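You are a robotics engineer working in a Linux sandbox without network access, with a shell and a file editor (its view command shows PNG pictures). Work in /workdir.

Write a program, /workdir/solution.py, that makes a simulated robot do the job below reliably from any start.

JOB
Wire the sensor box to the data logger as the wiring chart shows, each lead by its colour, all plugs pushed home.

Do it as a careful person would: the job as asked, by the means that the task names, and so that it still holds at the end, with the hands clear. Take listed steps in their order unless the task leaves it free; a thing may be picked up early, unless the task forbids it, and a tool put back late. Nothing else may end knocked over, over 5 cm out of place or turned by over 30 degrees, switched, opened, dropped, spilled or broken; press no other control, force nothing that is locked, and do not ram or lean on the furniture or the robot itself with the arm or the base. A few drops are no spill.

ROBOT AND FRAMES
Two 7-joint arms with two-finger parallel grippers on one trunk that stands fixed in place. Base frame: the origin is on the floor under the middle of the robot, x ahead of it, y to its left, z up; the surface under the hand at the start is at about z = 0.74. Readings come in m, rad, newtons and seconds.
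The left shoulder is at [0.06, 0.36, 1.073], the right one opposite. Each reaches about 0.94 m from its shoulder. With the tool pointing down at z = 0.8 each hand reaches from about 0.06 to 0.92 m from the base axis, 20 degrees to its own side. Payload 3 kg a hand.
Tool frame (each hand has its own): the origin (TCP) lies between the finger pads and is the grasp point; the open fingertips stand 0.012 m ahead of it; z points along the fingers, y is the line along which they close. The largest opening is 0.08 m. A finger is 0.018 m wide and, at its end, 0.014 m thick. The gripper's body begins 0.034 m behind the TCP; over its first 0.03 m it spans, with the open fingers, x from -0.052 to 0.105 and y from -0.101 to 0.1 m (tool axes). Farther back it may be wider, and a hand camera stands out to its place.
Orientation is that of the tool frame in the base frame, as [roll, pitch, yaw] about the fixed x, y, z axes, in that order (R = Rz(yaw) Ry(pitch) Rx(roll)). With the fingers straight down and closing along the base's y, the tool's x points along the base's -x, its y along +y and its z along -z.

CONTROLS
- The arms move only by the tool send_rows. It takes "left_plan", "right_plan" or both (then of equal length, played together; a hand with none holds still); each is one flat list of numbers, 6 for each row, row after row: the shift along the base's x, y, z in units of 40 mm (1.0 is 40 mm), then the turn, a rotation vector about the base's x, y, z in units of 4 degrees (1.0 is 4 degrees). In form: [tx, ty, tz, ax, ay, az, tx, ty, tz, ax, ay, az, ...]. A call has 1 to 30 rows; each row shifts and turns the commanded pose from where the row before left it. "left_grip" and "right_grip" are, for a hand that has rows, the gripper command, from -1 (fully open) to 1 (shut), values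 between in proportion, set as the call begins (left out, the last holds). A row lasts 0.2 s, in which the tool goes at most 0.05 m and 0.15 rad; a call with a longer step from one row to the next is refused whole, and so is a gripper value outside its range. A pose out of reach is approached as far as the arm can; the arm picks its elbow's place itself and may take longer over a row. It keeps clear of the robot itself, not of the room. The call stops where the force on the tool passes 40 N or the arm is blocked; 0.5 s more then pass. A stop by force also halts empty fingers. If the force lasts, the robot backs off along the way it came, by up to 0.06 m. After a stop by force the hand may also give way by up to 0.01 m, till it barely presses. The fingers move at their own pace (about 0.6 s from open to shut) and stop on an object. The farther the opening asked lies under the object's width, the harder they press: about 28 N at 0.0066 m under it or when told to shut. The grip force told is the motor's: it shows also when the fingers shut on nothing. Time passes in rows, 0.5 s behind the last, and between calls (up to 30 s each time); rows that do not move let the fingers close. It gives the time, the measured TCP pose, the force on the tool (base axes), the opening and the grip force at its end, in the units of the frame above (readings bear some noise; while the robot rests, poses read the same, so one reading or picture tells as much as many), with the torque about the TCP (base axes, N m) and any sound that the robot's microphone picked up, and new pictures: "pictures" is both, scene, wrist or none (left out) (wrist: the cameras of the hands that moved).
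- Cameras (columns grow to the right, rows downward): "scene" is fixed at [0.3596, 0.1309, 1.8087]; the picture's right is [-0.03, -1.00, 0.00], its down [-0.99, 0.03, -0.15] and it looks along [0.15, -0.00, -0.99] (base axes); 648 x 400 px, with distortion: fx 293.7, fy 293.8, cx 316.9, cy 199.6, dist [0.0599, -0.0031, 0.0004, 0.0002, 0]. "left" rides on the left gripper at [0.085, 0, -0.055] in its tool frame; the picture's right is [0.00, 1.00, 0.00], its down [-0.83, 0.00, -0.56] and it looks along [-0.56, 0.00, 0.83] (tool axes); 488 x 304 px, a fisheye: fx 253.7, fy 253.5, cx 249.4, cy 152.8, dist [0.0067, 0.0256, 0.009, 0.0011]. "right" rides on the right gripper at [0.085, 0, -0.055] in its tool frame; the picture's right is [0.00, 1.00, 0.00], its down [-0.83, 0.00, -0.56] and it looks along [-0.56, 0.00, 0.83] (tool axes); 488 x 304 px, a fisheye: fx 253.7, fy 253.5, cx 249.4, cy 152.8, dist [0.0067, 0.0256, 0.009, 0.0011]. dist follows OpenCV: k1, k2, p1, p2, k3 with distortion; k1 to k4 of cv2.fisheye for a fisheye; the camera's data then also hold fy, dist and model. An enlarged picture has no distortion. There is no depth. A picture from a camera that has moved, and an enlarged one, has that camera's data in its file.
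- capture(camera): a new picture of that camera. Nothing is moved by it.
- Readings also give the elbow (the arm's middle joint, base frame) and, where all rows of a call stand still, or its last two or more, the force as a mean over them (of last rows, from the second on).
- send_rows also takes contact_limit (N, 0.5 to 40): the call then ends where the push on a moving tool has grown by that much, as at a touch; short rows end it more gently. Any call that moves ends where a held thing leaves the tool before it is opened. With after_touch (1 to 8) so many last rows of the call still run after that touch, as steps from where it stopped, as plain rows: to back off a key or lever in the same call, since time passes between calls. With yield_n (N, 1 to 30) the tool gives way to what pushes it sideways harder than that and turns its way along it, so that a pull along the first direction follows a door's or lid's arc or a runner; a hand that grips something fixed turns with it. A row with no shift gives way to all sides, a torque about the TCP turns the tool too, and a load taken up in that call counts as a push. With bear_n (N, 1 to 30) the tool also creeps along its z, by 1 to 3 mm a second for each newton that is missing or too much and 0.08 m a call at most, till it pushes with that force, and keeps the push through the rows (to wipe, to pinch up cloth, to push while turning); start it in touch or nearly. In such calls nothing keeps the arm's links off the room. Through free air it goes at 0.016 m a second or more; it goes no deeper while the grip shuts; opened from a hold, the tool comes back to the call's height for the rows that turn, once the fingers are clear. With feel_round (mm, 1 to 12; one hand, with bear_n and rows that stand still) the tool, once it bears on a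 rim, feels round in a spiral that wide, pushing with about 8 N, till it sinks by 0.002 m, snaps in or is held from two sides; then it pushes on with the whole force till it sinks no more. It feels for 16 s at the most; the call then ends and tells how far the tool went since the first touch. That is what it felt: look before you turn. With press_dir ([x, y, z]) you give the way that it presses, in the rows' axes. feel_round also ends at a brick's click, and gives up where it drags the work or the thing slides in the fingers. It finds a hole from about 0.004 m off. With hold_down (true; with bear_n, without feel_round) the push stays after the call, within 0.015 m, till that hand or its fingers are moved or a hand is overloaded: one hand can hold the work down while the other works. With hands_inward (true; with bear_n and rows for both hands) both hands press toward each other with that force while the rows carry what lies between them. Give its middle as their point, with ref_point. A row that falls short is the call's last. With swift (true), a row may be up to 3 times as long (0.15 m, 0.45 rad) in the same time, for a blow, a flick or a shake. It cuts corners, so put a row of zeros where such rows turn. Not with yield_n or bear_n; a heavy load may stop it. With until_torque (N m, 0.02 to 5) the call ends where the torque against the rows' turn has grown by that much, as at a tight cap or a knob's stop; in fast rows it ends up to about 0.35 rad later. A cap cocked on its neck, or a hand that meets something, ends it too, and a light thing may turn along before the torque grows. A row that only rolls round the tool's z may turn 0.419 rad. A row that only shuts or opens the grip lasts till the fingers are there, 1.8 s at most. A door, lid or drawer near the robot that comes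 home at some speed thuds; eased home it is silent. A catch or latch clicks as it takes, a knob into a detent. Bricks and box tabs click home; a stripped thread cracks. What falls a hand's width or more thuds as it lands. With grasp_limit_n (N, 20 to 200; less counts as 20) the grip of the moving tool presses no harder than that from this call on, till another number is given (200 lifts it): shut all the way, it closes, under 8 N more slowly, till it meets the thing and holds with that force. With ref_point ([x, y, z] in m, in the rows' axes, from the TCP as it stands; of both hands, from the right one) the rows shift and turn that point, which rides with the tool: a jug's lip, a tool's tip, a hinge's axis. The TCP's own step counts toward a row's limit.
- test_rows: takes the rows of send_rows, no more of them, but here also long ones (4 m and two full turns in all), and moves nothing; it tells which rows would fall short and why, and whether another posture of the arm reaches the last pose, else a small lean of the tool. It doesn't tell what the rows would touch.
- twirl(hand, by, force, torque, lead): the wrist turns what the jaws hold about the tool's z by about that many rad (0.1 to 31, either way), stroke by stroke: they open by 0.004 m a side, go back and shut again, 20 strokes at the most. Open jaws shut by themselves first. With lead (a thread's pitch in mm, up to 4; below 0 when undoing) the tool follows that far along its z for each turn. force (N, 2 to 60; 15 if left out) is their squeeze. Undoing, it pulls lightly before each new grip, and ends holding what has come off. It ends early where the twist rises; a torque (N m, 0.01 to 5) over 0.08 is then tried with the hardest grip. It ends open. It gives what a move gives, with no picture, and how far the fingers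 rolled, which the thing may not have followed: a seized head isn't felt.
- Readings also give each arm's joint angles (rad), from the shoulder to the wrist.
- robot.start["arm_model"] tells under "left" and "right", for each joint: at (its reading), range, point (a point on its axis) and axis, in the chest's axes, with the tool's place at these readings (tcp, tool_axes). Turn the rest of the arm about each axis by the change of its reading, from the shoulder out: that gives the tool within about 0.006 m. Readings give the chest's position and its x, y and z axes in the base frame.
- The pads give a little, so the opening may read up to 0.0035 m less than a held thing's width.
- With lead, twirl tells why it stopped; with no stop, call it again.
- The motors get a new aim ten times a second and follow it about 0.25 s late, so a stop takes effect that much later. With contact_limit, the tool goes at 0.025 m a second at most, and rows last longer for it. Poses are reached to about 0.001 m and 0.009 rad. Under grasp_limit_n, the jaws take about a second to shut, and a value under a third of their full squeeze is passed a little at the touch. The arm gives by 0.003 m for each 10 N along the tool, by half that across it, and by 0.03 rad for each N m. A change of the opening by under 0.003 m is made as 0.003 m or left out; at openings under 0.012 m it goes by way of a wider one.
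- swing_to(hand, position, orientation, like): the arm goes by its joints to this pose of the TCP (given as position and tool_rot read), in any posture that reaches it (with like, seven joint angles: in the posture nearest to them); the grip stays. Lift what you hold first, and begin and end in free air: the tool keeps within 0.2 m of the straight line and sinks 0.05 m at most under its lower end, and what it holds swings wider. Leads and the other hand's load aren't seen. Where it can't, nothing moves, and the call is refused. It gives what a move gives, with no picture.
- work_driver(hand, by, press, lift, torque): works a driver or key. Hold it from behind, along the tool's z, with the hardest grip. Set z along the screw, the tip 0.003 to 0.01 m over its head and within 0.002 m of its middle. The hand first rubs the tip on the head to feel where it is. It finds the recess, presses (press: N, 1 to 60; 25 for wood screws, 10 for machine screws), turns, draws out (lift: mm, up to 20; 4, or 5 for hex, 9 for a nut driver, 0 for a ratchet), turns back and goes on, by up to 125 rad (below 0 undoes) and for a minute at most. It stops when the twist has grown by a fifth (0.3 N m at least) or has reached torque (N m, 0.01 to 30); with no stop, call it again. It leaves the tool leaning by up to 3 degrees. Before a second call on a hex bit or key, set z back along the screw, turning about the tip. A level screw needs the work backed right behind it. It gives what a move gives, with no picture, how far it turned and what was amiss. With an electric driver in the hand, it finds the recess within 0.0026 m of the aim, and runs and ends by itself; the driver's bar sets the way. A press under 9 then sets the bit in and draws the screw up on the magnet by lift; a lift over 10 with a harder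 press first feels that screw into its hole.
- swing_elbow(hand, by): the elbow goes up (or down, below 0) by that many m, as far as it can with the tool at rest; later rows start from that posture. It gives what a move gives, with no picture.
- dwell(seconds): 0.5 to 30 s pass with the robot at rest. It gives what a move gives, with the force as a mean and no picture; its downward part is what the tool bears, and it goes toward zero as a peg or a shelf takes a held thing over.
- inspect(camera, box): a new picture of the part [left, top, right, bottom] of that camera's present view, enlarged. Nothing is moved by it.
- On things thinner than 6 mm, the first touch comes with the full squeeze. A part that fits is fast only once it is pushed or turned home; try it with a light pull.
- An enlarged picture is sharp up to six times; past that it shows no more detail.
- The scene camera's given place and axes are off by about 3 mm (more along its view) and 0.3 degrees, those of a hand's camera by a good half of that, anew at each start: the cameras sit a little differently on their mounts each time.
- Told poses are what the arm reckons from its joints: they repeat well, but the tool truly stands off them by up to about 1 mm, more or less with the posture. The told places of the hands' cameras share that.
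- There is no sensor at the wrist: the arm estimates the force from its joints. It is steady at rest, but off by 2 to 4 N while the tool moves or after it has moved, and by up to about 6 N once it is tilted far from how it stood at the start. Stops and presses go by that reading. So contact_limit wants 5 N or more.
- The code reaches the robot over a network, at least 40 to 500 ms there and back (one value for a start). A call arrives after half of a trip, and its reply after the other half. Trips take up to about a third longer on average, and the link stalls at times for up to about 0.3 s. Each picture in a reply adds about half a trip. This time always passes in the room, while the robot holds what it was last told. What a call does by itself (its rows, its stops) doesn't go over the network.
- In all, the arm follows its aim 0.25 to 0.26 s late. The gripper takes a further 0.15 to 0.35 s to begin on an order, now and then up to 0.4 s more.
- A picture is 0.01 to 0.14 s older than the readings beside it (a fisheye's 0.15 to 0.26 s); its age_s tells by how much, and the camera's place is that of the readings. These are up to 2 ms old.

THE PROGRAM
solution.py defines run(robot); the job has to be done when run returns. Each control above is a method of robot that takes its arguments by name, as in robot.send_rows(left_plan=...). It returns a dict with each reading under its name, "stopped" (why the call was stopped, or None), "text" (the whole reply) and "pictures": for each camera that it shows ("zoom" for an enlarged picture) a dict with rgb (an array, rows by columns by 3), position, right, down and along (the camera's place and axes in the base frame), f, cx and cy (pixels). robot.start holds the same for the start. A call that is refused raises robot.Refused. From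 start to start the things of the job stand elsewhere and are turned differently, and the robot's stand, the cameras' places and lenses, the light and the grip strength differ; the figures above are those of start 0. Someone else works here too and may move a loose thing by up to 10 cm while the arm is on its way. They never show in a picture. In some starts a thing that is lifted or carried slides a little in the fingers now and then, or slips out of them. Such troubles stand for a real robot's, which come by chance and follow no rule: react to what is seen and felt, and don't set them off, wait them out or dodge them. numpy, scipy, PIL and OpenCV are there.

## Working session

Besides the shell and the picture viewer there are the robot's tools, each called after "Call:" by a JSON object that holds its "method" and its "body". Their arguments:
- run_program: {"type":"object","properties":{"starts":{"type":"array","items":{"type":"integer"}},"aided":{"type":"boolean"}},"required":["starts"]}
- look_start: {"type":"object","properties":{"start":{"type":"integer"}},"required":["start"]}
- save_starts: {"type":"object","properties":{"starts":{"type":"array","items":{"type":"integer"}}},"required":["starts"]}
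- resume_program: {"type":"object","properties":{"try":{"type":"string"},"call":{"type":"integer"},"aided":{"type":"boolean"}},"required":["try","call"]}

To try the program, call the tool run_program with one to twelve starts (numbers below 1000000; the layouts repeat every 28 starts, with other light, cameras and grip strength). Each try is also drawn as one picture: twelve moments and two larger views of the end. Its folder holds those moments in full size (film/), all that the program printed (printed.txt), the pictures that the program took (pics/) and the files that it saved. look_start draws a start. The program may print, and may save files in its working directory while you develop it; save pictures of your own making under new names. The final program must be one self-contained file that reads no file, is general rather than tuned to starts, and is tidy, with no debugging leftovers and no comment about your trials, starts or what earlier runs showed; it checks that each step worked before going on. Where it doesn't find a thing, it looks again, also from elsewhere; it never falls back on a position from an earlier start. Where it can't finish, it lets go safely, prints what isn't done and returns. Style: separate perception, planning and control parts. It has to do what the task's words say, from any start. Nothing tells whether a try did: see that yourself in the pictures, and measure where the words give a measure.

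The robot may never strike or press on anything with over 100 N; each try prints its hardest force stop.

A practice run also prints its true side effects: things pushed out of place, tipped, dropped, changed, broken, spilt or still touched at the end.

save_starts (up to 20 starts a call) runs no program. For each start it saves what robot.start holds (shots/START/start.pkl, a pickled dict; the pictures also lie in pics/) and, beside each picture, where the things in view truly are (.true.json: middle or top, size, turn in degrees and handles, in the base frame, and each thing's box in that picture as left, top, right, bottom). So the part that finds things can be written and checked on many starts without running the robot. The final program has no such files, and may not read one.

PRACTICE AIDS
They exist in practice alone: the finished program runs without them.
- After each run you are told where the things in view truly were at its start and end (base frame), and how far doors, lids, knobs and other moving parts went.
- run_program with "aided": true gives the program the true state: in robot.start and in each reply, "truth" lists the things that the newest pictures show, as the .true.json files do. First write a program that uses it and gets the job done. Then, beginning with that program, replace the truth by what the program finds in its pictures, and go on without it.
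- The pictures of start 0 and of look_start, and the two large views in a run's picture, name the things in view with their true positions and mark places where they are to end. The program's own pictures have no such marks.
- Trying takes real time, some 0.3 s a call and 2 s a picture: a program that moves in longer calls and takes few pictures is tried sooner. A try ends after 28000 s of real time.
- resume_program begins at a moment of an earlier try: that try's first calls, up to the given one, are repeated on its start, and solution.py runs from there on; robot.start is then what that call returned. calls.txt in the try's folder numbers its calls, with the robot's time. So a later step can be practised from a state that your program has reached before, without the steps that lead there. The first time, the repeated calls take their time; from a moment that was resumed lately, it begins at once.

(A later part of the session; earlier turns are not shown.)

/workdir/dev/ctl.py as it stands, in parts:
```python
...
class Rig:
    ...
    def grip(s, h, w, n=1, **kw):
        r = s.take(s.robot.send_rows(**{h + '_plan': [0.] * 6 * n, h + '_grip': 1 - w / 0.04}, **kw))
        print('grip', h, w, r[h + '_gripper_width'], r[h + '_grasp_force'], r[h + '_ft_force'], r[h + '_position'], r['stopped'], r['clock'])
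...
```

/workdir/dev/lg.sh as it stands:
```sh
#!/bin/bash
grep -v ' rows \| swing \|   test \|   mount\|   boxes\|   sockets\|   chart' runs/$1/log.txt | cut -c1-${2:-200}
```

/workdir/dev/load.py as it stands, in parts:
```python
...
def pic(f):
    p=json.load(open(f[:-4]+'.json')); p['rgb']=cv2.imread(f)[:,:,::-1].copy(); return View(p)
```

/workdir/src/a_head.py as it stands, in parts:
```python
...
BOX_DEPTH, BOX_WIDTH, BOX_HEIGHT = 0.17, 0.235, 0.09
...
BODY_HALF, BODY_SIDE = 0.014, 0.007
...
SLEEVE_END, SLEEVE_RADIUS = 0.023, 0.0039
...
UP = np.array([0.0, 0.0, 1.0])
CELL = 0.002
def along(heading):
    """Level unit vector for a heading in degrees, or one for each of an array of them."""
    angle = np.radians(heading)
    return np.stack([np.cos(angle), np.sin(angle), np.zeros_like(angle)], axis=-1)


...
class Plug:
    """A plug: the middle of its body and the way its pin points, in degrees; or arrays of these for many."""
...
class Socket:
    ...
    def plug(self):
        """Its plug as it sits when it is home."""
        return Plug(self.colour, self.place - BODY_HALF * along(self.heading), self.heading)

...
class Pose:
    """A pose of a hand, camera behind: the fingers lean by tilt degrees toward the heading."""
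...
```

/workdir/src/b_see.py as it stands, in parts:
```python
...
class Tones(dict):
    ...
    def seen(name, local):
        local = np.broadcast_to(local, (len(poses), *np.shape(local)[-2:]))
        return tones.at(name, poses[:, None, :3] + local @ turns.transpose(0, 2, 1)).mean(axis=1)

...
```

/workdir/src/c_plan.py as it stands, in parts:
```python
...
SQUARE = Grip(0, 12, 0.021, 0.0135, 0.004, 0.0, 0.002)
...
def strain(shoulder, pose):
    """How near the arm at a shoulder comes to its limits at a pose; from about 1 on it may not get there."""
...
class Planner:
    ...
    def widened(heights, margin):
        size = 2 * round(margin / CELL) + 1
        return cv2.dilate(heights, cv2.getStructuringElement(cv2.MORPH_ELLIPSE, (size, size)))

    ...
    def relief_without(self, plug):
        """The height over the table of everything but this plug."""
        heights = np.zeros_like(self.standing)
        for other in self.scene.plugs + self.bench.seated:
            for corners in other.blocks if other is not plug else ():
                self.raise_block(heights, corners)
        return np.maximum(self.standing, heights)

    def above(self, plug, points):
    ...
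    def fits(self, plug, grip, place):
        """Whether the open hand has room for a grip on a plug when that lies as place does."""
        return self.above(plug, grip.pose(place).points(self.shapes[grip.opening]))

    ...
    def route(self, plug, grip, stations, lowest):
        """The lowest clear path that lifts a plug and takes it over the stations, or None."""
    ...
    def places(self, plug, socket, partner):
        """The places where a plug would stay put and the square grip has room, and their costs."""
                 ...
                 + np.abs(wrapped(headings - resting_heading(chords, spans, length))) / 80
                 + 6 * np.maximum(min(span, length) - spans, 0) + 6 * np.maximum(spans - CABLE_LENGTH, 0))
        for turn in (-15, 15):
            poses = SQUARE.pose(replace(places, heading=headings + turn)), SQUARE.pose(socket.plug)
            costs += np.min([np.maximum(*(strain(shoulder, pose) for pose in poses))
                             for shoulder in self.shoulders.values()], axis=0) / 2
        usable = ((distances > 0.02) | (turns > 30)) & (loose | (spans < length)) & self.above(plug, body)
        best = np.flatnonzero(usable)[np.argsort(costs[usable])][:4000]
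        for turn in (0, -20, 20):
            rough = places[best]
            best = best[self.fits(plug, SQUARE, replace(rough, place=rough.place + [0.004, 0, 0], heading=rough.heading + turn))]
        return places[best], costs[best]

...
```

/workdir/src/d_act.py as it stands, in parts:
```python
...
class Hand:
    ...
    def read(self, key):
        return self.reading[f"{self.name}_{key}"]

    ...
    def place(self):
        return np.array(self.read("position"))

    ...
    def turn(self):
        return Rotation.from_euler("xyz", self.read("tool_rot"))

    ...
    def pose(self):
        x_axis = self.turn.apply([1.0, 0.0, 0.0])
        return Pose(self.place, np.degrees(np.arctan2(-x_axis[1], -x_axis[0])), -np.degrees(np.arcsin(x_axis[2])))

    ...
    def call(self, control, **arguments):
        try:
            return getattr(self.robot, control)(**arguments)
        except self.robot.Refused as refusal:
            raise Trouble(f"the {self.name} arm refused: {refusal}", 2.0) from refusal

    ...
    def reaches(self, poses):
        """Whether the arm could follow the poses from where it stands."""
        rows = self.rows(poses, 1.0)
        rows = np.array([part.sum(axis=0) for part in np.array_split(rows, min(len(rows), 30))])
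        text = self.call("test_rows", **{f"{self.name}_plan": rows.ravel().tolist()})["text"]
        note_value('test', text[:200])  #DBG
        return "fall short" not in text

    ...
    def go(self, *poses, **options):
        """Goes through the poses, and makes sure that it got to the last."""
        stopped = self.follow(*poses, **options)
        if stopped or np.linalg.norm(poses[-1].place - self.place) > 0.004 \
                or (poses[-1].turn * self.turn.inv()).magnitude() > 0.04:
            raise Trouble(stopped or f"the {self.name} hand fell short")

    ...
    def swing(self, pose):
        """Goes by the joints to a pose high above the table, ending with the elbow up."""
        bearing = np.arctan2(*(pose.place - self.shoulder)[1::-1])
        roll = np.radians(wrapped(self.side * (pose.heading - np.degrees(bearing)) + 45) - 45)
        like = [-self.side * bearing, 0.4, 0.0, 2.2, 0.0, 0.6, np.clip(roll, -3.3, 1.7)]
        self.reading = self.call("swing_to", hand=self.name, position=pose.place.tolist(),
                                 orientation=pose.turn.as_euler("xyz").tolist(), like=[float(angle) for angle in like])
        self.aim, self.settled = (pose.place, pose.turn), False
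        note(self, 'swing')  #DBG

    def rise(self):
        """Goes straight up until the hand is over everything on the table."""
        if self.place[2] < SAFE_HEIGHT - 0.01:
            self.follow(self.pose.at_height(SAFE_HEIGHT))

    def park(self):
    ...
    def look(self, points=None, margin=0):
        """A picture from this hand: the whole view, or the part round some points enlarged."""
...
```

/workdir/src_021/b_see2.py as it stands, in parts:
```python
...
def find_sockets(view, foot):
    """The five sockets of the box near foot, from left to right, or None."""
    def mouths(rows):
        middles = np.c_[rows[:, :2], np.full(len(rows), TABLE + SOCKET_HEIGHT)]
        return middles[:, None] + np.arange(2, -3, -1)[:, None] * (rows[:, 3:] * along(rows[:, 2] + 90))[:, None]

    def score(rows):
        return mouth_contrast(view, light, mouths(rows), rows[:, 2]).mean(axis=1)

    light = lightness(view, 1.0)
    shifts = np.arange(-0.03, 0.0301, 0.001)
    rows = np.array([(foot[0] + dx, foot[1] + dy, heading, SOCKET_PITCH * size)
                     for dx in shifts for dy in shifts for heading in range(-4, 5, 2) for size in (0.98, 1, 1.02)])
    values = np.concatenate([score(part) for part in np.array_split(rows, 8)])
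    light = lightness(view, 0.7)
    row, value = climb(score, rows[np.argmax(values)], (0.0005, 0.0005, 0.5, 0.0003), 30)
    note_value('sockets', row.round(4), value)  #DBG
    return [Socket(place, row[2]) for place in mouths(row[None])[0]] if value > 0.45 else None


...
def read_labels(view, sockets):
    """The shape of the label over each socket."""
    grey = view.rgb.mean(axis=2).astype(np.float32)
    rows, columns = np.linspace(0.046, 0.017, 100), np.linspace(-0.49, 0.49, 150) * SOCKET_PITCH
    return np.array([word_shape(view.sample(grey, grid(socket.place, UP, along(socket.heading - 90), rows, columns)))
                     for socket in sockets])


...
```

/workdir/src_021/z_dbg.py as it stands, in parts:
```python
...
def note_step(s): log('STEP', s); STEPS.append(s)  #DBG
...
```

```bash
cd /workdir && for s in 19 20 24; do echo == $s; grep -B4 "TROUBLE" runs/023_start$s/log.txt | cut -c1-250; done
```

```text
== 19
   again [ 0.0021 -0.0012  0.    ] -1.5 0.84
    287.6 l rows 1  -> [0.503  0.3185 0.8227] 64.1 12.0 F [-1.2, -2.8, 0.0] w 0.0208 q [ 0.04  0.22  0.03  2.58 -0.66  0.33  1.81]  
    290.2 l rows 10 {'contact_limit': 10} -> [0.5033 0.3187 0.7753] 64.1 12.0 F [0.4, 0.1, -0.1] w 0.0208 q [ 0.07  0.38 -0.03  2.52 -0.84  0.25  1.98]  
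    292.9 l rows 16 {'contact_limit': 6} -> [0.5032 0.3184 0.7671] 64.1 12.0 F [-0.2, -0.3, 0.0] w 0.0208 q [ 0.32  0.41 -0.25  2.54 -0.62  0.17  1.83] stopped in row 10 (left hand): the force on the tool changed by as much as was asked; the commande
TROUBLE the fingers met something over the plug
--
   again [ 0.0021 -0.0008  0.    ] -1.3 0.84
    305.9 l rows 1  -> [0.5038 0.3191 0.8224] 65.6 12.0 F [-0.7, -0.2, -0.2] w 0.0208 q [ 0.01  0.22  0.06  2.57 -0.66  0.34  1.84]  
    308.5 l rows 10 {'contact_limit': 10} -> [0.5041 0.3188 0.7757] 65.7 12.0 F [0.5, 0.0, -0.2] w 0.0208 q [ 0.08  0.37 -0.04  2.52 -0.82  0.25  1.99]  
    311.3 l rows 16 {'contact_limit': 6} -> [0.5033 0.3191 0.7675] 65.7 12.0 F [-0.8, 0.0, 0.5] w 0.0208 q [ 0.34  0.41 -0.26  2.54 -0.59  0.17  1.83] stopped in row 11 (left hand): the force on the tool changed by as much as was asked; the commanded
TROUBLE the fingers met something over the plug
--
   again [ 0.0021 -0.0008  0.    ] 0.3 1.0
    326.4 l rows 1  -> [0.5058 0.3249 0.823 ] -108.6 -0.2 F [0.3, -2.1, -1.6] w 0.0208 q [ 0.09  0.22 -0.01  2.57 -0.    0.35 -1.81]  
    329.0 l rows 10 {'contact_limit': 10} -> [0.5062 0.325  0.7763] -108.6 -0.2 F [0.5, 0.1, -1.2] w 0.0208 q [ 0.09  0.37 -0.01  2.54 -0.    0.24 -1.81]  
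    332.3 l rows 16 {'contact_limit': 6} -> [0.5063 0.3247 0.7657] -108.6 -0.2 F [-0.7, 0.4, -1.0] w 0.0208 q [ 0.09  0.4  -0.01  2.53 -0.01  0.22 -1.81] stopped in row 14 (left hand): the force on the tool changed by as much as was asked; the comman
TROUBLE the fingers met something over the plug
--
   again [ 0.0018 -0.001   0.    ] -0.9 0.88
    347.2 l rows 1  -> [0.5053 0.3236 0.8229] 70.6 0.1 F [0.1, -0.3, 0.3] w 0.0208 q [ 0.08  0.22  0.    2.57 -0.01  0.35  1.32]  
    349.8 l rows 10 {'contact_limit': 10} -> [0.5054 0.3238 0.7761] 70.6 0.1 F [-1.2, -1.4, -0.3] w 0.0208 q [ 0.08  0.37 -0.    2.54 -0.01  0.23  1.32]  
    353.0 l rows 16 {'contact_limit': 6} -> [0.5059 0.3239 0.7659] 70.6 0.1 F [-0.3, -0.7, 0.2] w 0.0208 q [ 0.08  0.4  -0.    2.53 -0.01  0.21  1.32] stopped in row 13 (left hand): the force on the tool changed by as much as was asked; the commanded
TROUBLE the fingers met something over the plug
--
   again [ 0.0017 -0.0009  0.    ] -1.1 0.87
    365.6 l rows 1  -> [0.504  0.3202 0.8227] 70.5 11.8 F [-0.7, -1.0, -1.1] w 0.0208 q [-0.17  0.23  0.23  2.55 -0.71  0.39  1.95]  
    368.2 l rows 10 {'contact_limit': 10} -> [0.5043 0.3206 0.776 ] 70.5 11.8 F [-0.8, -0.4, -0.4] w 0.0208 q [ 0.01  0.38  0.03  2.51 -0.82  0.28  2.06]  
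    371.1 l rows 16 {'contact_limit': 6} -> [0.5041 0.3202 0.7668] 70.5 11.9 F [0.5, -0.6, -0.6] w 0.0208 q [ 0.3   0.41 -0.22  2.52 -0.6   0.2   1.91] stopped in row 12 (left hand): the force on the tool changed by as much as was asked; the commande
TROUBLE the fingers met something over the plug
--
   test every row is in reach
    518.1 l rows 4 {'left_grip': 0.475} -> [ 0.4724 -0.1478  0.8225] -95.2 11.9 F [-1.1, -0.2, -0.5] w 0.0206 q [ 0.68  0.63  0.2   1.91  0.08  0.47 -0.9 ]  
   crossed {'r': 0.0, 'y': 0.0, 'g': 0.0, 'b': 0.0}
   again [0.0024 0.0011 0.    ] 179.1 0.82
TROUBLE the plug lies otherwise than it seemed
== 20
   crossed {'r': 0.0, 'g': 0.0, 'b': 0.0, 'w': 0.01}
   again [-0.0009 -0.0019  0.    ] -1.3 0.88
    690.3 l rows 1  -> [0.3703 0.3428 0.8224] 64.5 12.0 F [-1.9, 0.9, -0.2] w 0.021 q [-0.2  -0.02  0.14  2.95 -1.01  0.21  2.06]  
    691.6 l rows 10 {'contact_limit': 10} -> [0.3705 0.3428 0.8176] 64.4 11.6 F [-1.3, 0.5, 0.7] w 0.021 q [-0.2   0.    0.14  2.93 -1.02  0.21  2.07]  
TROUBLE the left hand fell short
--
   crossed {'r': 0.0, 'g': 0.0, 'b': 0.0, 'w': 0.01}
   again [-0.0003 -0.0017  0.    ] -1.2 0.88
    705.0 l rows 1  -> [0.3704 0.3415 0.8223] 64.7 11.9 F [-1.5, 1.0, 0.2] w 0.021 q [-0.2  -0.02  0.15  2.94 -0.99  0.22  2.05]  
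    706.1 l rows 10 {'contact_limit': 10} -> [0.3704 0.3421 0.819 ] 64.7 11.9 F [-0.8, 0.0, 1.5] w 0.021 q [-0.21 -0.    0.15  2.94 -1.04  0.21  2.09]  
TROUBLE the left hand fell short
== 24
   again [ 0.0017 -0.0003  0.    ] 1.1 0.96
    247.1 r rows 1  -> [ 0.4775 -0.2146  0.8229] -63.4 12.0 F [-3.9, 1.4, -1.1] w 0.0211 q [ 0.08  0.23  0.24  2.55 -0.68  0.42  2.05]  
    249.5 r rows 9 {'contact_limit': 10} -> [ 0.4777 -0.2149  0.7797] -63.5 12.0 F [-1.1, -0.7, 3.4] w 0.0211 q [ 0.39  0.36 -0.08  2.53 -0.67  0.29  2.07]  
    252.3 r rows 16 {'contact_limit': 6} -> [ 0.4774 -0.2154  0.7689] -63.4 11.9 F [-1.6, 0.8, 0.9] w 0.0211 q [ 0.65  0.4  -0.3   2.54 -0.44  0.22  1.91] stopped in row 11 (right hand): the force on the tool changed by as much as was asked; the comm
TROUBLE the fingers met something over the plug
```

```bash
cd /workdir && dev/lg.sh 023_start19 170 | grep -v "crossed\|held\|   home" | sed -n '14,50p'; ls runs/023_start19/pics | head -80 | tr '\n' ' '; grep -n "inspect" runs/023_start19/calls.txt | awk '$0 ~ /28[0-9]\.|32[0-9]\./' | head
```

```text
SCENE 5 b(201,-214,-89)0.93 b(202,283,88)0.90 g(143,195,39)0.82 r(101,233,88)0.91 r(146,-251,-111)0.82 w(162,-242,-97)0.84 w(165,253,91)0.84 y(252,204,92)0.97 y(234,-294,
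MOVE g(143,195,39)L insert [(147, 192, 810, 39), (160, 93, 810, 0), (160, 93, 810, 0)] cost 0.0
   again [0.0018 0.0001 0.    ] -1.4 0.87
SCENE 6 b(201,-214,-90)0.94 b(202,283,88)0.89 r(101,233,88)0.91 r(146,-251,-111)0.82 w(164,250,93)0.84 w(162,-243,-97)0.83 y(252,204,92)0.97 y(235,-294,-88)0.94
MOVE r(101,233,88)L g-90/12 [(104, 233, 790, 88), (133, 231, 790, 60), (133, 231, 763, 60)] cost 0.7
   again [ 0.0023 -0.0008  0.    ] -1.2 0.98
SCENE 7 b(201,-214,-90)0.94 b(202,283,88)0.89 r(146,-250,-106)0.92 r(131,233,66)0.90 w(162,-243,-96)0.90 w(164,250,93)0.84 y(252,204,92)0.97 y(234,-294,-88)0.94
MOVE r(131,233,66)L insert [(133, 229, 810, 66), (161, 222, 810, 0), (161, 222, 810, 0)] cost 0.0
   again [ 0.0021 -0.0012  0.    ] -1.5 0.84
TROUBLE the fingers met something over the plug
SCENE 8 b(201,-214,-90)0.93 b(202,283,88)0.90 r(146,-250,-106)0.91 r(131,233,67)0.90 w(162,-243,-96)0.91 w(164,250,92)0.83 y(252,204,92)0.97 y(234,-294,-88)0.94
MOVE r(131,233,67)L insert [(133, 229, 810, 67), (161, 222, 810, 0), (161, 222, 810, 0)] cost 0.5
   again [ 0.0021 -0.0008  0.    ] -1.3 0.84
TROUBLE the fingers met something over the plug
SCENE 9 b(200,-214,-90)0.93 b(202,283,88)0.90 r(146,-250,-106)0.90 r(131,234,71)0.89 w(162,-242,-97)0.89 w(164,250,92)0.84 y(252,204,92)0.98 y(235,-294,-88)0.92
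MOVE r(131,234,71)L g180/0 [(131, 234, 790, 71), (110, 200, 790, 50), (110, 200, 758, 50)] cost 0.4
   again [ 0.0021 -0.0008  0.    ] 0.3 1.0
TROUBLE the fingers met something over the plug
SCENE 10 b(200,-214,-90)0.93 b(202,283,88)0.88 r(146,-250,-106)0.90 r(131,234,71)0.89 w(162,-243,-97)0.90 w(164,251,91)0.83 y(252,204,92)0.97 y(234,-294,-88)0.93
MOVE r(131,234,71)L g0/0 [(131, 233, 790, 71), (110, 200, 790, 50), (110, 200, 758, 50)] cost 0.4
   again [ 0.0018 -0.001   0.    ] -0.9 0.88
TROUBLE the fingers met something over the plug
SCENE 11 b(200,-214,-90)0.93 b(202,283,88)0.89 r(146,-250,-106)0.92 r(130,234,71)0.90 w(162,-243,-96)0.93 w(164,251,91)0.83 w(139,-89,88)0.50 y(251,204,92)0.96 y(234,-294
MOVE r(130,234,71)L insert [(132, 230, 810, 71), (161, 222, 810, 0), (161, 222, 810, 0)] cost 1.1
   again [ 0.0017 -0.0009  0.    ] -1.1 0.87
TROUBLE the fingers met something over the plug
SCENE 12 b(201,-214,-90)0.94 b(202,283,88)0.89 r(146,-250,-106)0.92 r(131,234,71)0.90 w(162,-243,-96)0.90 w(165,251,91)0.84 y(252,204,91)0.97 y(235,-294,-88)0.93
MOVE r(131,234,71)L g180/-12 [(131, 232, 790, 71), (111, 198, 790, 50), (111, 198, 760, 50)] cost 0.4
   again [ 0.0022 -0.0006  0.    ] 0.2 0.99
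SCENE 13 b(200,-214,-90)0.93 b(202,283,88)0.88 r(112,206,54)0.91 r(146,-251,-107)0.91 w(162,-243,-97)0.91 w(165,251,90)0.84 y(252,204,92)0.96 y(235,-294,-88)0.93
MOVE r(112,206,54)L insert [(115, 202, 810, 54), (161, 222, 810, 0), (161, 222, 810, 0)] cost 0.0
   again [ 0.0018 -0.0003  0.    ] -0.8 0.86
SCENE 14 b(201,-214,-90)0.93 b(202,283,88)0.90 r(144,-209,-89)0.93 w(162,-243,-95)0.90 w(165,251,91)0.85 y(252,204,92)0.97 y(234,-294,-89)0.95
MOVE r(144,-209,-89)L insert [(144, -204, 810, -89), (160, -138, 810, 0), (160, -138, 810, 0)] cost 0.0
   again [0.0026 0.001  0.    ] 0.0 0.97
SCENE 15 b(200,-214,-90)0.94 b(202,283,87)0.89 w(162,-243,-95)0.93 w(164,252,91)0.83 y(251,205,92)0.97 y(234,-294,-88)0.94
MOVE w(162,-243,-95)L insert [(162, -239, 810, -95), (159, -224, 810, 0), (159, -224, 810, 0)] cost 0.1
000_left.json 000_left.png 000_right.json 000_right.png 000_scene.json 000_scene.png 005_left.json 005_left.png 009_zoom.json 009_zoom.png 017_zoom.json 017_zoom.png 022_zoom.json 022_zoom.png 025_zoom.json 025_zoom.png 026_zoom.json 026_zoom.png 032_zoom.json 032_zoom.png 051_zoom.json 051_zoom.png 052_zoom.json 052_zoom.png 059_zoom.json 059_zoom.png 078_zoom.json 078_zoom.png 079_zoom.json 079_zoom.png 085_zoom.json 085_zoom.png 097_zoom.json 097_zoom.png 123_zoom.json 123_zoom.png 124_zoom.json 124_zoom.png 130_zoom.json 130_zoom.png 146_zoom.json 146_zoom.png 147_zoom.json 147_zoom.png 153_zoom.json 153_zoom.png 163_zoom.json 163_zoom.png 189_zoom.json 189_zoom.png 190_zoom.json 190_zoom.png 196_zoom.json 196_zoom.png 211_zoom.json 211_zoom.png 212_zoom.json 212_zoom.png 218_zoom.json 218_zoom.png 225_zoom.json 225_zoom.png 226_zoom.json 226_zoom.png 232_zoom.json 232_zoom.png 239_zoom.json 239_zoom.png 240_zoom.json 240_zoom.png 246_zoom.json 246_zoom.png 253_zoom.json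 253_zoom.png 254_zoom.json 254_zoom.png 260_zoom.json 260_zoom.png 267_zoom.json 267_zoom.png 180:180 280.1 s inspect
185:185 286.6 s inspect
211:211 325.4 s inspect
```

```bash
cd /workdir && python3 -c "
import cv2,numpy as np
ims=[cv2.imread(f'runs/023_start19/pics/{n}_zoom.png') for n in (211,218,232,246)]
ims=[cv2.resize(i,(488,int(i.shape[0]*488/i.shape[1]))) for i in ims]
h=max(i.shape[0] for i in ims)
ims=[np.pad(i,((0,h-i.shape[0]),(0,0),(0,0))) for i in ims]
cv2.imwrite('v/m.png',np.vstack([np.hstack(ims[:2]),np.hstack(ims[2:])]))
"
```

```text
(no output)
```

View /workdir/v/m.png

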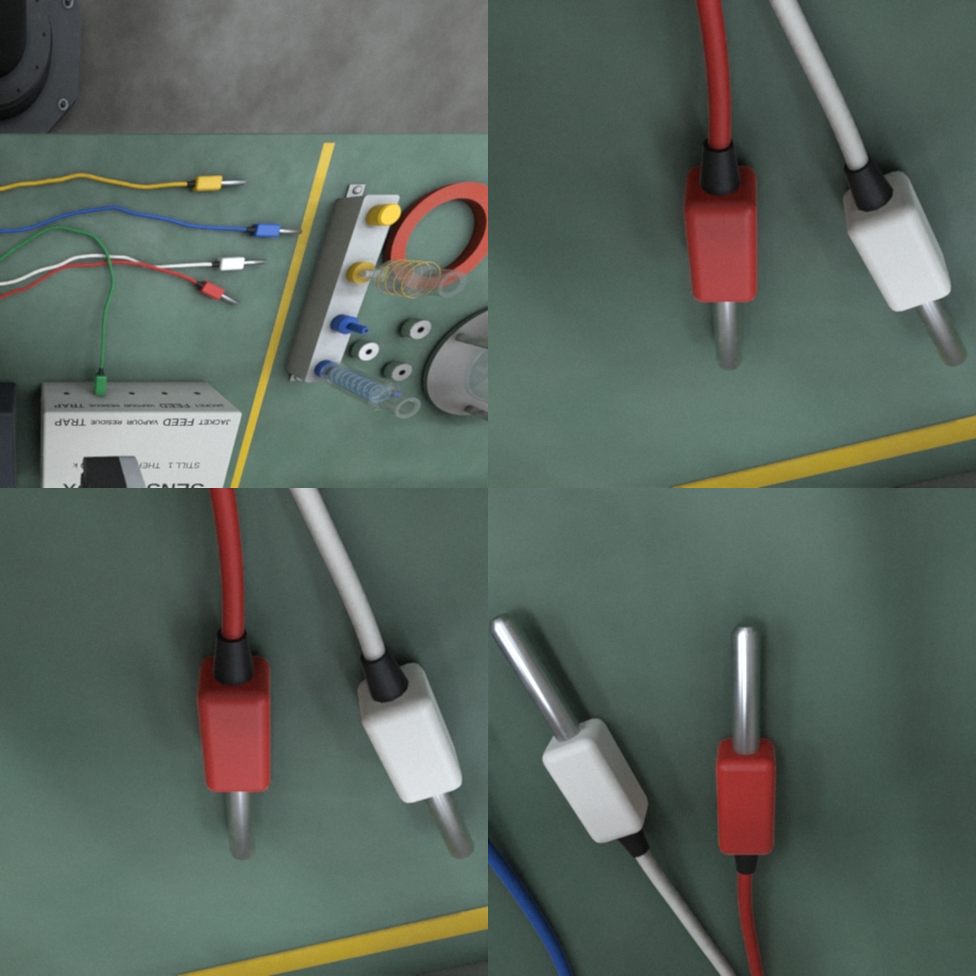

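```bash
cd /workdir && cp -r src src_023 && cat dev/t_plan.py | head -50
```

```text
__name__='x'; exec(open('dev/t_scene.py').read())
import copy
VERB[0]=False
SH=dict(left=np.array([.06,.36,1.073]),right=np.array([.06,-.36,1.073]))
def dp(B,p): f=B.front; return f"{p.colour[0]}({(f[0]-p.place[0])*1e3:.0f},{(p.place[1]-f[1])*1e3:.0f},{p.heading:.0f})"
def desc(B,m):
    if m is None: return 'NONE'
    f=B.front; p=m.plug; e=m.path[-1]
    s=dp(B,p)+m.hand[0].upper()
    if m.socket: return s+f" in c{m.cost:.1f}"
    return s+f" g{m.grip.turn}/{m.grip.tilt} n{len(m.path)} z{m.path[0].place[2]:.2f}->({(f[0]-e.place[0])*1e3:.0f},{(e.place[1]-f[1])*1e3:.0f},{wrapped(e.heading-m.grip.turn):.0f}) c{m.cost:.1f}"
LAY=pickle.load(open('dev/layouts.pkl','rb'))
B0,V0=loadscene('runs/017_start10/scene01.pkl'); S0=read_scene(V0,B0)
def layout(i):
    fx,cy=FACE[i]
    B=Bench([[Socket(np.array([fx,cy+s*.137+(2-k)*.043,.78]),0,dict(r='red',y='yellow',w='white',g='green',b='blue')[c]) for k,c in enumerate(cs)] for s,cs in ((1,'rywgb'),(-1,'ygrbw'))])
    return B,Scene([Plug(c,B.front+o,h,0,1) for c,o,h in LAY[i]],S0.clutter,np.ones_like(S0.bare))
if sys.argv[0].endswith('t_plan.py'):
  for i in [int(a) for a in sys.argv[1:]] or LAY:
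    B,S=layout(i); t=time.time(); P=Planner(B,S,SH,Counter()); m=P.next_move(None); t=time.time()-t
    print(i,FACE[i][0],f'{t:.1f}s',desc(B,m),'| picks:',' '.join(dp(B,p)+(f"{k[0][0]:.1f}" if (k:=P.picks(p)) else 'STUCK') for p in S.plugs if not (k:=P.picks(p)) or k[0][0]>.9))
```

```bash
cd /workdir && python3 dev/t_plan.py > /tmp/plan_a.txt; python3 - <<'E'
import re
p='/workdir/src/c_plan.py'; s=open(p).read()
s=s.replace("        return np.maximum(self.standing, heights)\n","        return np.maximum(self.standing, self.widened(heights, CELL))\n")
open(p,'w').write(s)
E
python3 dev/t_plan.py > /tmp/plan_b.txt; diff <(sed -E 's/ [0-9.]+s / /' /tmp/plan_a.txt) <(sed -E 's/ [0-9.]+s / /' /tmp/plan_b.txt) | cut -c1-230; wc -l /tmp/plan_a.txt
```

```text
3,4c3,4
< 2 0.685 g(65,-238,-90)R g90/12 n4 z0.88->(163,-191,-60) c1.0 | picks: g(63,260,90)STUCK
< 3 0.685 r(20,-219,-90)R g-90/-26 n3 z0.79->(125,-241,-80) c0.7 | picks: 
---
> 2 0.685 g(65,-238,-90)R g90/12 n4 z0.88->(112,-162,-40) c1.2 | picks: g(63,260,90)STUCK b(186,272,89)STUCK
> 3 0.685 r(20,-219,-90)L g-90/-26 n3 z0.79->(124,-232,-70) c0.8 | picks: 
8,11c8,11
< 7 0.635 r(114,217,92)L g180/0 n4 z0.88->(120,210,60) c0.5 | picks: r(25,-264,-79)STUCK
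< 8 0.635 g(48,-216,-87)L g90/12 n4 z0.79->(143,-211,-70) c0.6 | picks: g(70,280,92)STUCK
< 9 0.585 g(59,214,88)L g-90/12 n3 z0.79->(153,209,100) c0.5 | picks: w(157,277,90)STUCK
< 10 0.535 r(34,-237,-90)L g90/28 n4 z0.88->(126,-231,-80) c1.7 | picks: r(35,258,89)STUCK y(271,-290,-93)1.0
---
> 7 0.635 r(114,217,92)L g-90/12 n4 z0.88->(123,211,60) c0.7 | picks: r(25,-264,-79)STUCK
> 8 0.635 g(48,-216,-87)L g90/12 n4 z0.79->(153,-211,-70) c0.6 | picks: g(70,280,92)STUCK
> 9 0.585 g(59,214,88)L g-90/12 n3 z0.79->(163,209,100) c0.5 | picks: w(157,277,90)STUCK
> 10 0.535 r(34,-237,-90)L g-90/-26 n4 z0.88->(124,-232,-70) c1.6 | picks: r(35,258,89)STUCK y(271,-290,-93)1.0
24 /tmp/plan_a.txt
```

```bash
cd /workdir && python3 - <<'E'
p='/workdir/src/c_plan.py'; s=open(p).read()
s=s.replace("        return np.maximum(self.standing, self.widened(heights, CELL))\n","        return np.maximum(self.standing, heights)\n")
old=s[s.index("        for turn in (0, -20, 20):\n"):s.index("        return places[best], costs[best]")]
new='''        for turn, ahead in ((0, 0.004), (0, -0.004), (-20, 0.004), (20, 0.004)):
            rough = Plug(plug.colour, places.place[best] + [ahead, 0, 0], headings[best] + turn)
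            best = best[self.fits(plug, SQUARE, rough)]
'''
s=s.replace(old,new)
open(p,'w').write(s)
p='/workdir/src/b_see2.py'; s=open(p).read()
s=s.replace("if value > 0.45 else None","if value > 0.3 else None")
open(p,'w').write(s)
E
python3 dev/t_plan.py > /tmp/plan_b.txt; diff <(sed -E 's/ [0-9.]+s / /' /tmp/plan_a.txt) <(sed -E 's/ [0-9.]+s / /' /tmp/plan_b.txt) | cut -c1-200
cat > dev/t_25.py <<'E'
exec(open('dev/load.py').read())
R='runs/023_start25/pics/'
a=pic(R+'010_zoom.png'); b=pic(R+'018_zoom.png')
sa=find_sockets(a,np.array([.73,.125,.74])); sb=find_sockets(b,np.array([.735,-.145,.74]))
la,lb=read_labels(a,sa),read_labels(b,sb)
im=np.vstack([np.hstack([x.reshape(18,72) for x in l]) for l in (la,lb)])
cv2.imwrite('v/m.png',cv2.resize(((im-im.min())/(im.max()-im.min())*255).astype(np.uint8),None,fx=2,fy=2))
E
python3 dev/t_25.py
```

```text
4c4
< 3 0.685 r(20,-219,-90)R g-90/-26 n3 z0.79->(125,-241,-80) c0.7 | picks: 
---
> 3 0.685 r(20,-219,-90)L g-90/-26 n3 z0.79->(124,-222,-70) c0.8 | picks: 
15c15
< 15 0.535 r(27,-289,-90)R g180/12 n3 z0.82->(119,-243,-70) c0.6 | picks: 
---
> 15 0.535 r(29,206,90)R g90/-26 n3 z0.79->(125,209,100) c0.6 | picks: 
18c18
< 20 0.635 r(101,-202,-105)L g90/12 n4 z0.79->(133,-239,-100) c0.4 | picks: r(35,278,96)STUCK
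---
> 20 0.635 r(101,-202,-105)L g90/12 n4 z0.79->(133,-201,-70) c0.5 | picks: r(35,278,96)STUCK
21c21
< 23 0.685 g(40,-272,-90)R g90/20 n3 z0.88->(185,-211,-80) c0.9 | picks: 
---
> 23 0.685 g(40,-272,-90)R g90/20 n3 z0.88->(124,-222,-60) c0.9 | picks: 
   sockets [0.7327 0.1259 0.1338 0.0431] 0.8832014
   sockets [ 0.7378 -0.1451  0.0305  0.0429] 0.43012494
```

View /workdir/v/m.png

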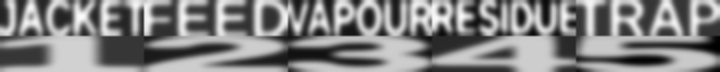

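```bash
cd /workdir && for f in src/[a-e]_*.py; do grep -v '#DBG' $f | awk -v f=$f 'length>120 {print f": "$0}'; done
```

```text
src/b_see.py:     return 0.55 * body + 0.22 * (seen("grey", inner) - seen("grey", outer)) + 0.15 * seen("black", sleeve) + 0.08 * cable
src/b_see2.py:     shell = [(x, y, z) for y in span for x, z in ((0, 0.01), (0, 0.025), (0, 0.055), (0.03, BOX_HEIGHT), (0.15, BOX_HEIGHT))]
src/b_see2.py:                 u, v = np.meshgrid(x + width * np.linspace(left, right, 200), y + down[1] * np.linspace(-0.38, 0.38, 50))
src/b_see3.py:         marks += [([-BODY_HALF - back, 0, 0] + (SLEEVE_RADIUS - back / 8) * outward, outward) for back in (0.003, 0.006)]
src/c_plan.py:         return Pose(plug.place - (self.behind + 0.012 * np.sin(tilt)) * along(heading) + height * UP, heading, self.tilt)
src/c_plan.py:             totals = np.where(self.fits(plug, grip, places), costs + strain(self.shoulders[hand], grip.pose(places)), np.inf)
src/c_plan.py:                 path = totals[index] < np.inf and self.route(plug, grip, list(map(grip.pose, [*stations, places[index]])), 0.79)
src/d_act.py:         """Shifts the commanded pose a little, whether or not the tool can follow; returns why it was stopped, or None."""
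src/e_job.py:         views = [hand.look([front + [x, side * y, 0] for x in (-0.33, 0.06) for y in (-0.03, 0.48)]) for side in (1, -1)]
```

```bash
cd /workdir && python3 - <<'E'
def sub(f,a,b):
    p='/workdir/src/'+f; s=open(p).read(); assert s.count(a)==1,(f,a,s.count(a)); open(p,'w').write(s.replace(a,b))
sub('b_see.py','''    return 0.55 * body + 0.22 * (seen("grey", inner) - seen("grey", outer)) + 0.15 * seen("black", sleeve) + 0.08 * cable
''','''    metal = seen("grey", inner) - seen("grey", outer)
    return 0.55 * body + 0.22 * metal + 0.15 * seen("black", sleeve) + 0.08 * cable
''')
sub('b_see2.py','''    shell = [(x, y, z) for y in span for x, z in ((0, 0.01), (0, 0.025), (0, 0.055), (0.03, BOX_HEIGHT), (0.15, BOX_HEIGHT))]
''','''    shell = [(x, y, z) for y in span
             for x, z in ((0, 0.01), (0, 0.025), (0, 0.055), (0.03, BOX_HEIGHT), (0.15, BOX_HEIGHT))]
''')
sub('b_see2.py','''                u, v = np.meshgrid(x + width * np.linspace(left, right, 200), y + down[1] * np.linspace(-0.38, 0.38, 50))
''','''                u, v = np.meshgrid(x + width * np.linspace(left, right, 200),
                                   y + down[1] * np.linspace(-0.38, 0.38, 50))
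''')
sub('b_see3.py','''        marks += [([-BODY_HALF - back, 0, 0] + (SLEEVE_RADIUS - back / 8) * outward, outward) for back in (0.003, 0.006)]
''','''        marks += [([-BODY_HALF - back, 0, 0] + (SLEEVE_RADIUS - back / 8) * outward, outward)
                  for back in (0.003, 0.006)]
''')
sub('c_plan.py','''        return Pose(plug.place - (self.behind + 0.012 * np.sin(tilt)) * along(heading) + height * UP, heading, self.tilt)
''','''        back = self.behind + 0.012 * np.sin(tilt)
        return Pose(plug.place - back * along(heading) + height * UP, heading, self.tilt)
''')
sub('c_plan.py','''            totals = np.where(self.fits(plug, grip, places), costs + strain(self.shoulders[hand], grip.pose(places)), np.inf)
            for index, (rank, detour) in itertools.product(np.argsort(totals)[:2], enumerate(detours)):
                stations = [replace(plug, place=point + SLEEVE_END * along(plug.heading)) for point in detour]
                path = totals[index] < np.inf and self.route(plug, grip, list(map(grip.pose, [*stations, places[index]])), 0.79)
''','''            totals = costs + strain(self.shoulders[hand], grip.pose(places))
            free = np.flatnonzero(self.fits(plug, grip, places))
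            for index, (rank, detour) in itertools.product(free[np.argsort(totals[free])[:2]], enumerate(detours)):
                stations = [replace(plug, place=point + SLEEVE_END * along(plug.heading)) for point in detour]
                path = self.route(plug, grip, list(map(grip.pose, [*stations, places[index]])), 0.79)
''')
sub('d_act.py','''"""Shifts the commanded pose a little, whether or not the tool can follow; returns why it was stopped, or None."""''','''"""Shifts the commanded pose a little, even if the tool cannot follow; returns why it was stopped, or None."""''')
sub('e_job.py','''        views = [hand.look([front + [x, side * y, 0] for x in (-0.33, 0.06) for y in (-0.03, 0.48)]) for side in (1, -1)]
''','''        views = [hand.look([front + [x, side * y, 0] for x in (-0.33, 0.06) for y in (-0.03, 0.48)])
                 for side in (1, -1)]
''')
sub('d_act.py','''        self.reading = self.call("swing_to", hand=self.name, position=pose.place.tolist(),
                                 orientation=pose.turn.as_euler("xyz").tolist(), like=[float(angle) for angle in like])
        self.aim, self.settled = (pose.place, pose.turn), False
''','''        try:
            self.reading = self.call("swing_to", hand=self.name, position=pose.place.tolist(),
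                                     orientation=pose.turn.as_euler("xyz").tolist(), like=list(map(float, like)))
        except Trouble:
            if not self.reaches([pose]):
                raise
            note_step('straight')  #DBG
            self.go(pose)
        self.aim, self.settled = (pose.place, pose.turn), False
''')
sub('d_act.py','''"""Goes by the joints to a pose high above the table, ending with the elbow up."""''','''"""Goes to a pose high above the table: by the joints, ending with the elbow up, or else straight."""''')
E
python3 dev/t_plan.py > /tmp/plan_c.txt; diff <(sed -E 's/ [0-9.]+s / /' /tmp/plan_b.txt) <(sed -E 's/ [0-9.]+s / /' /tmp/plan_c.txt) | cut -c1-200; dev/build.sh
```

```text
1414 solution.py
```

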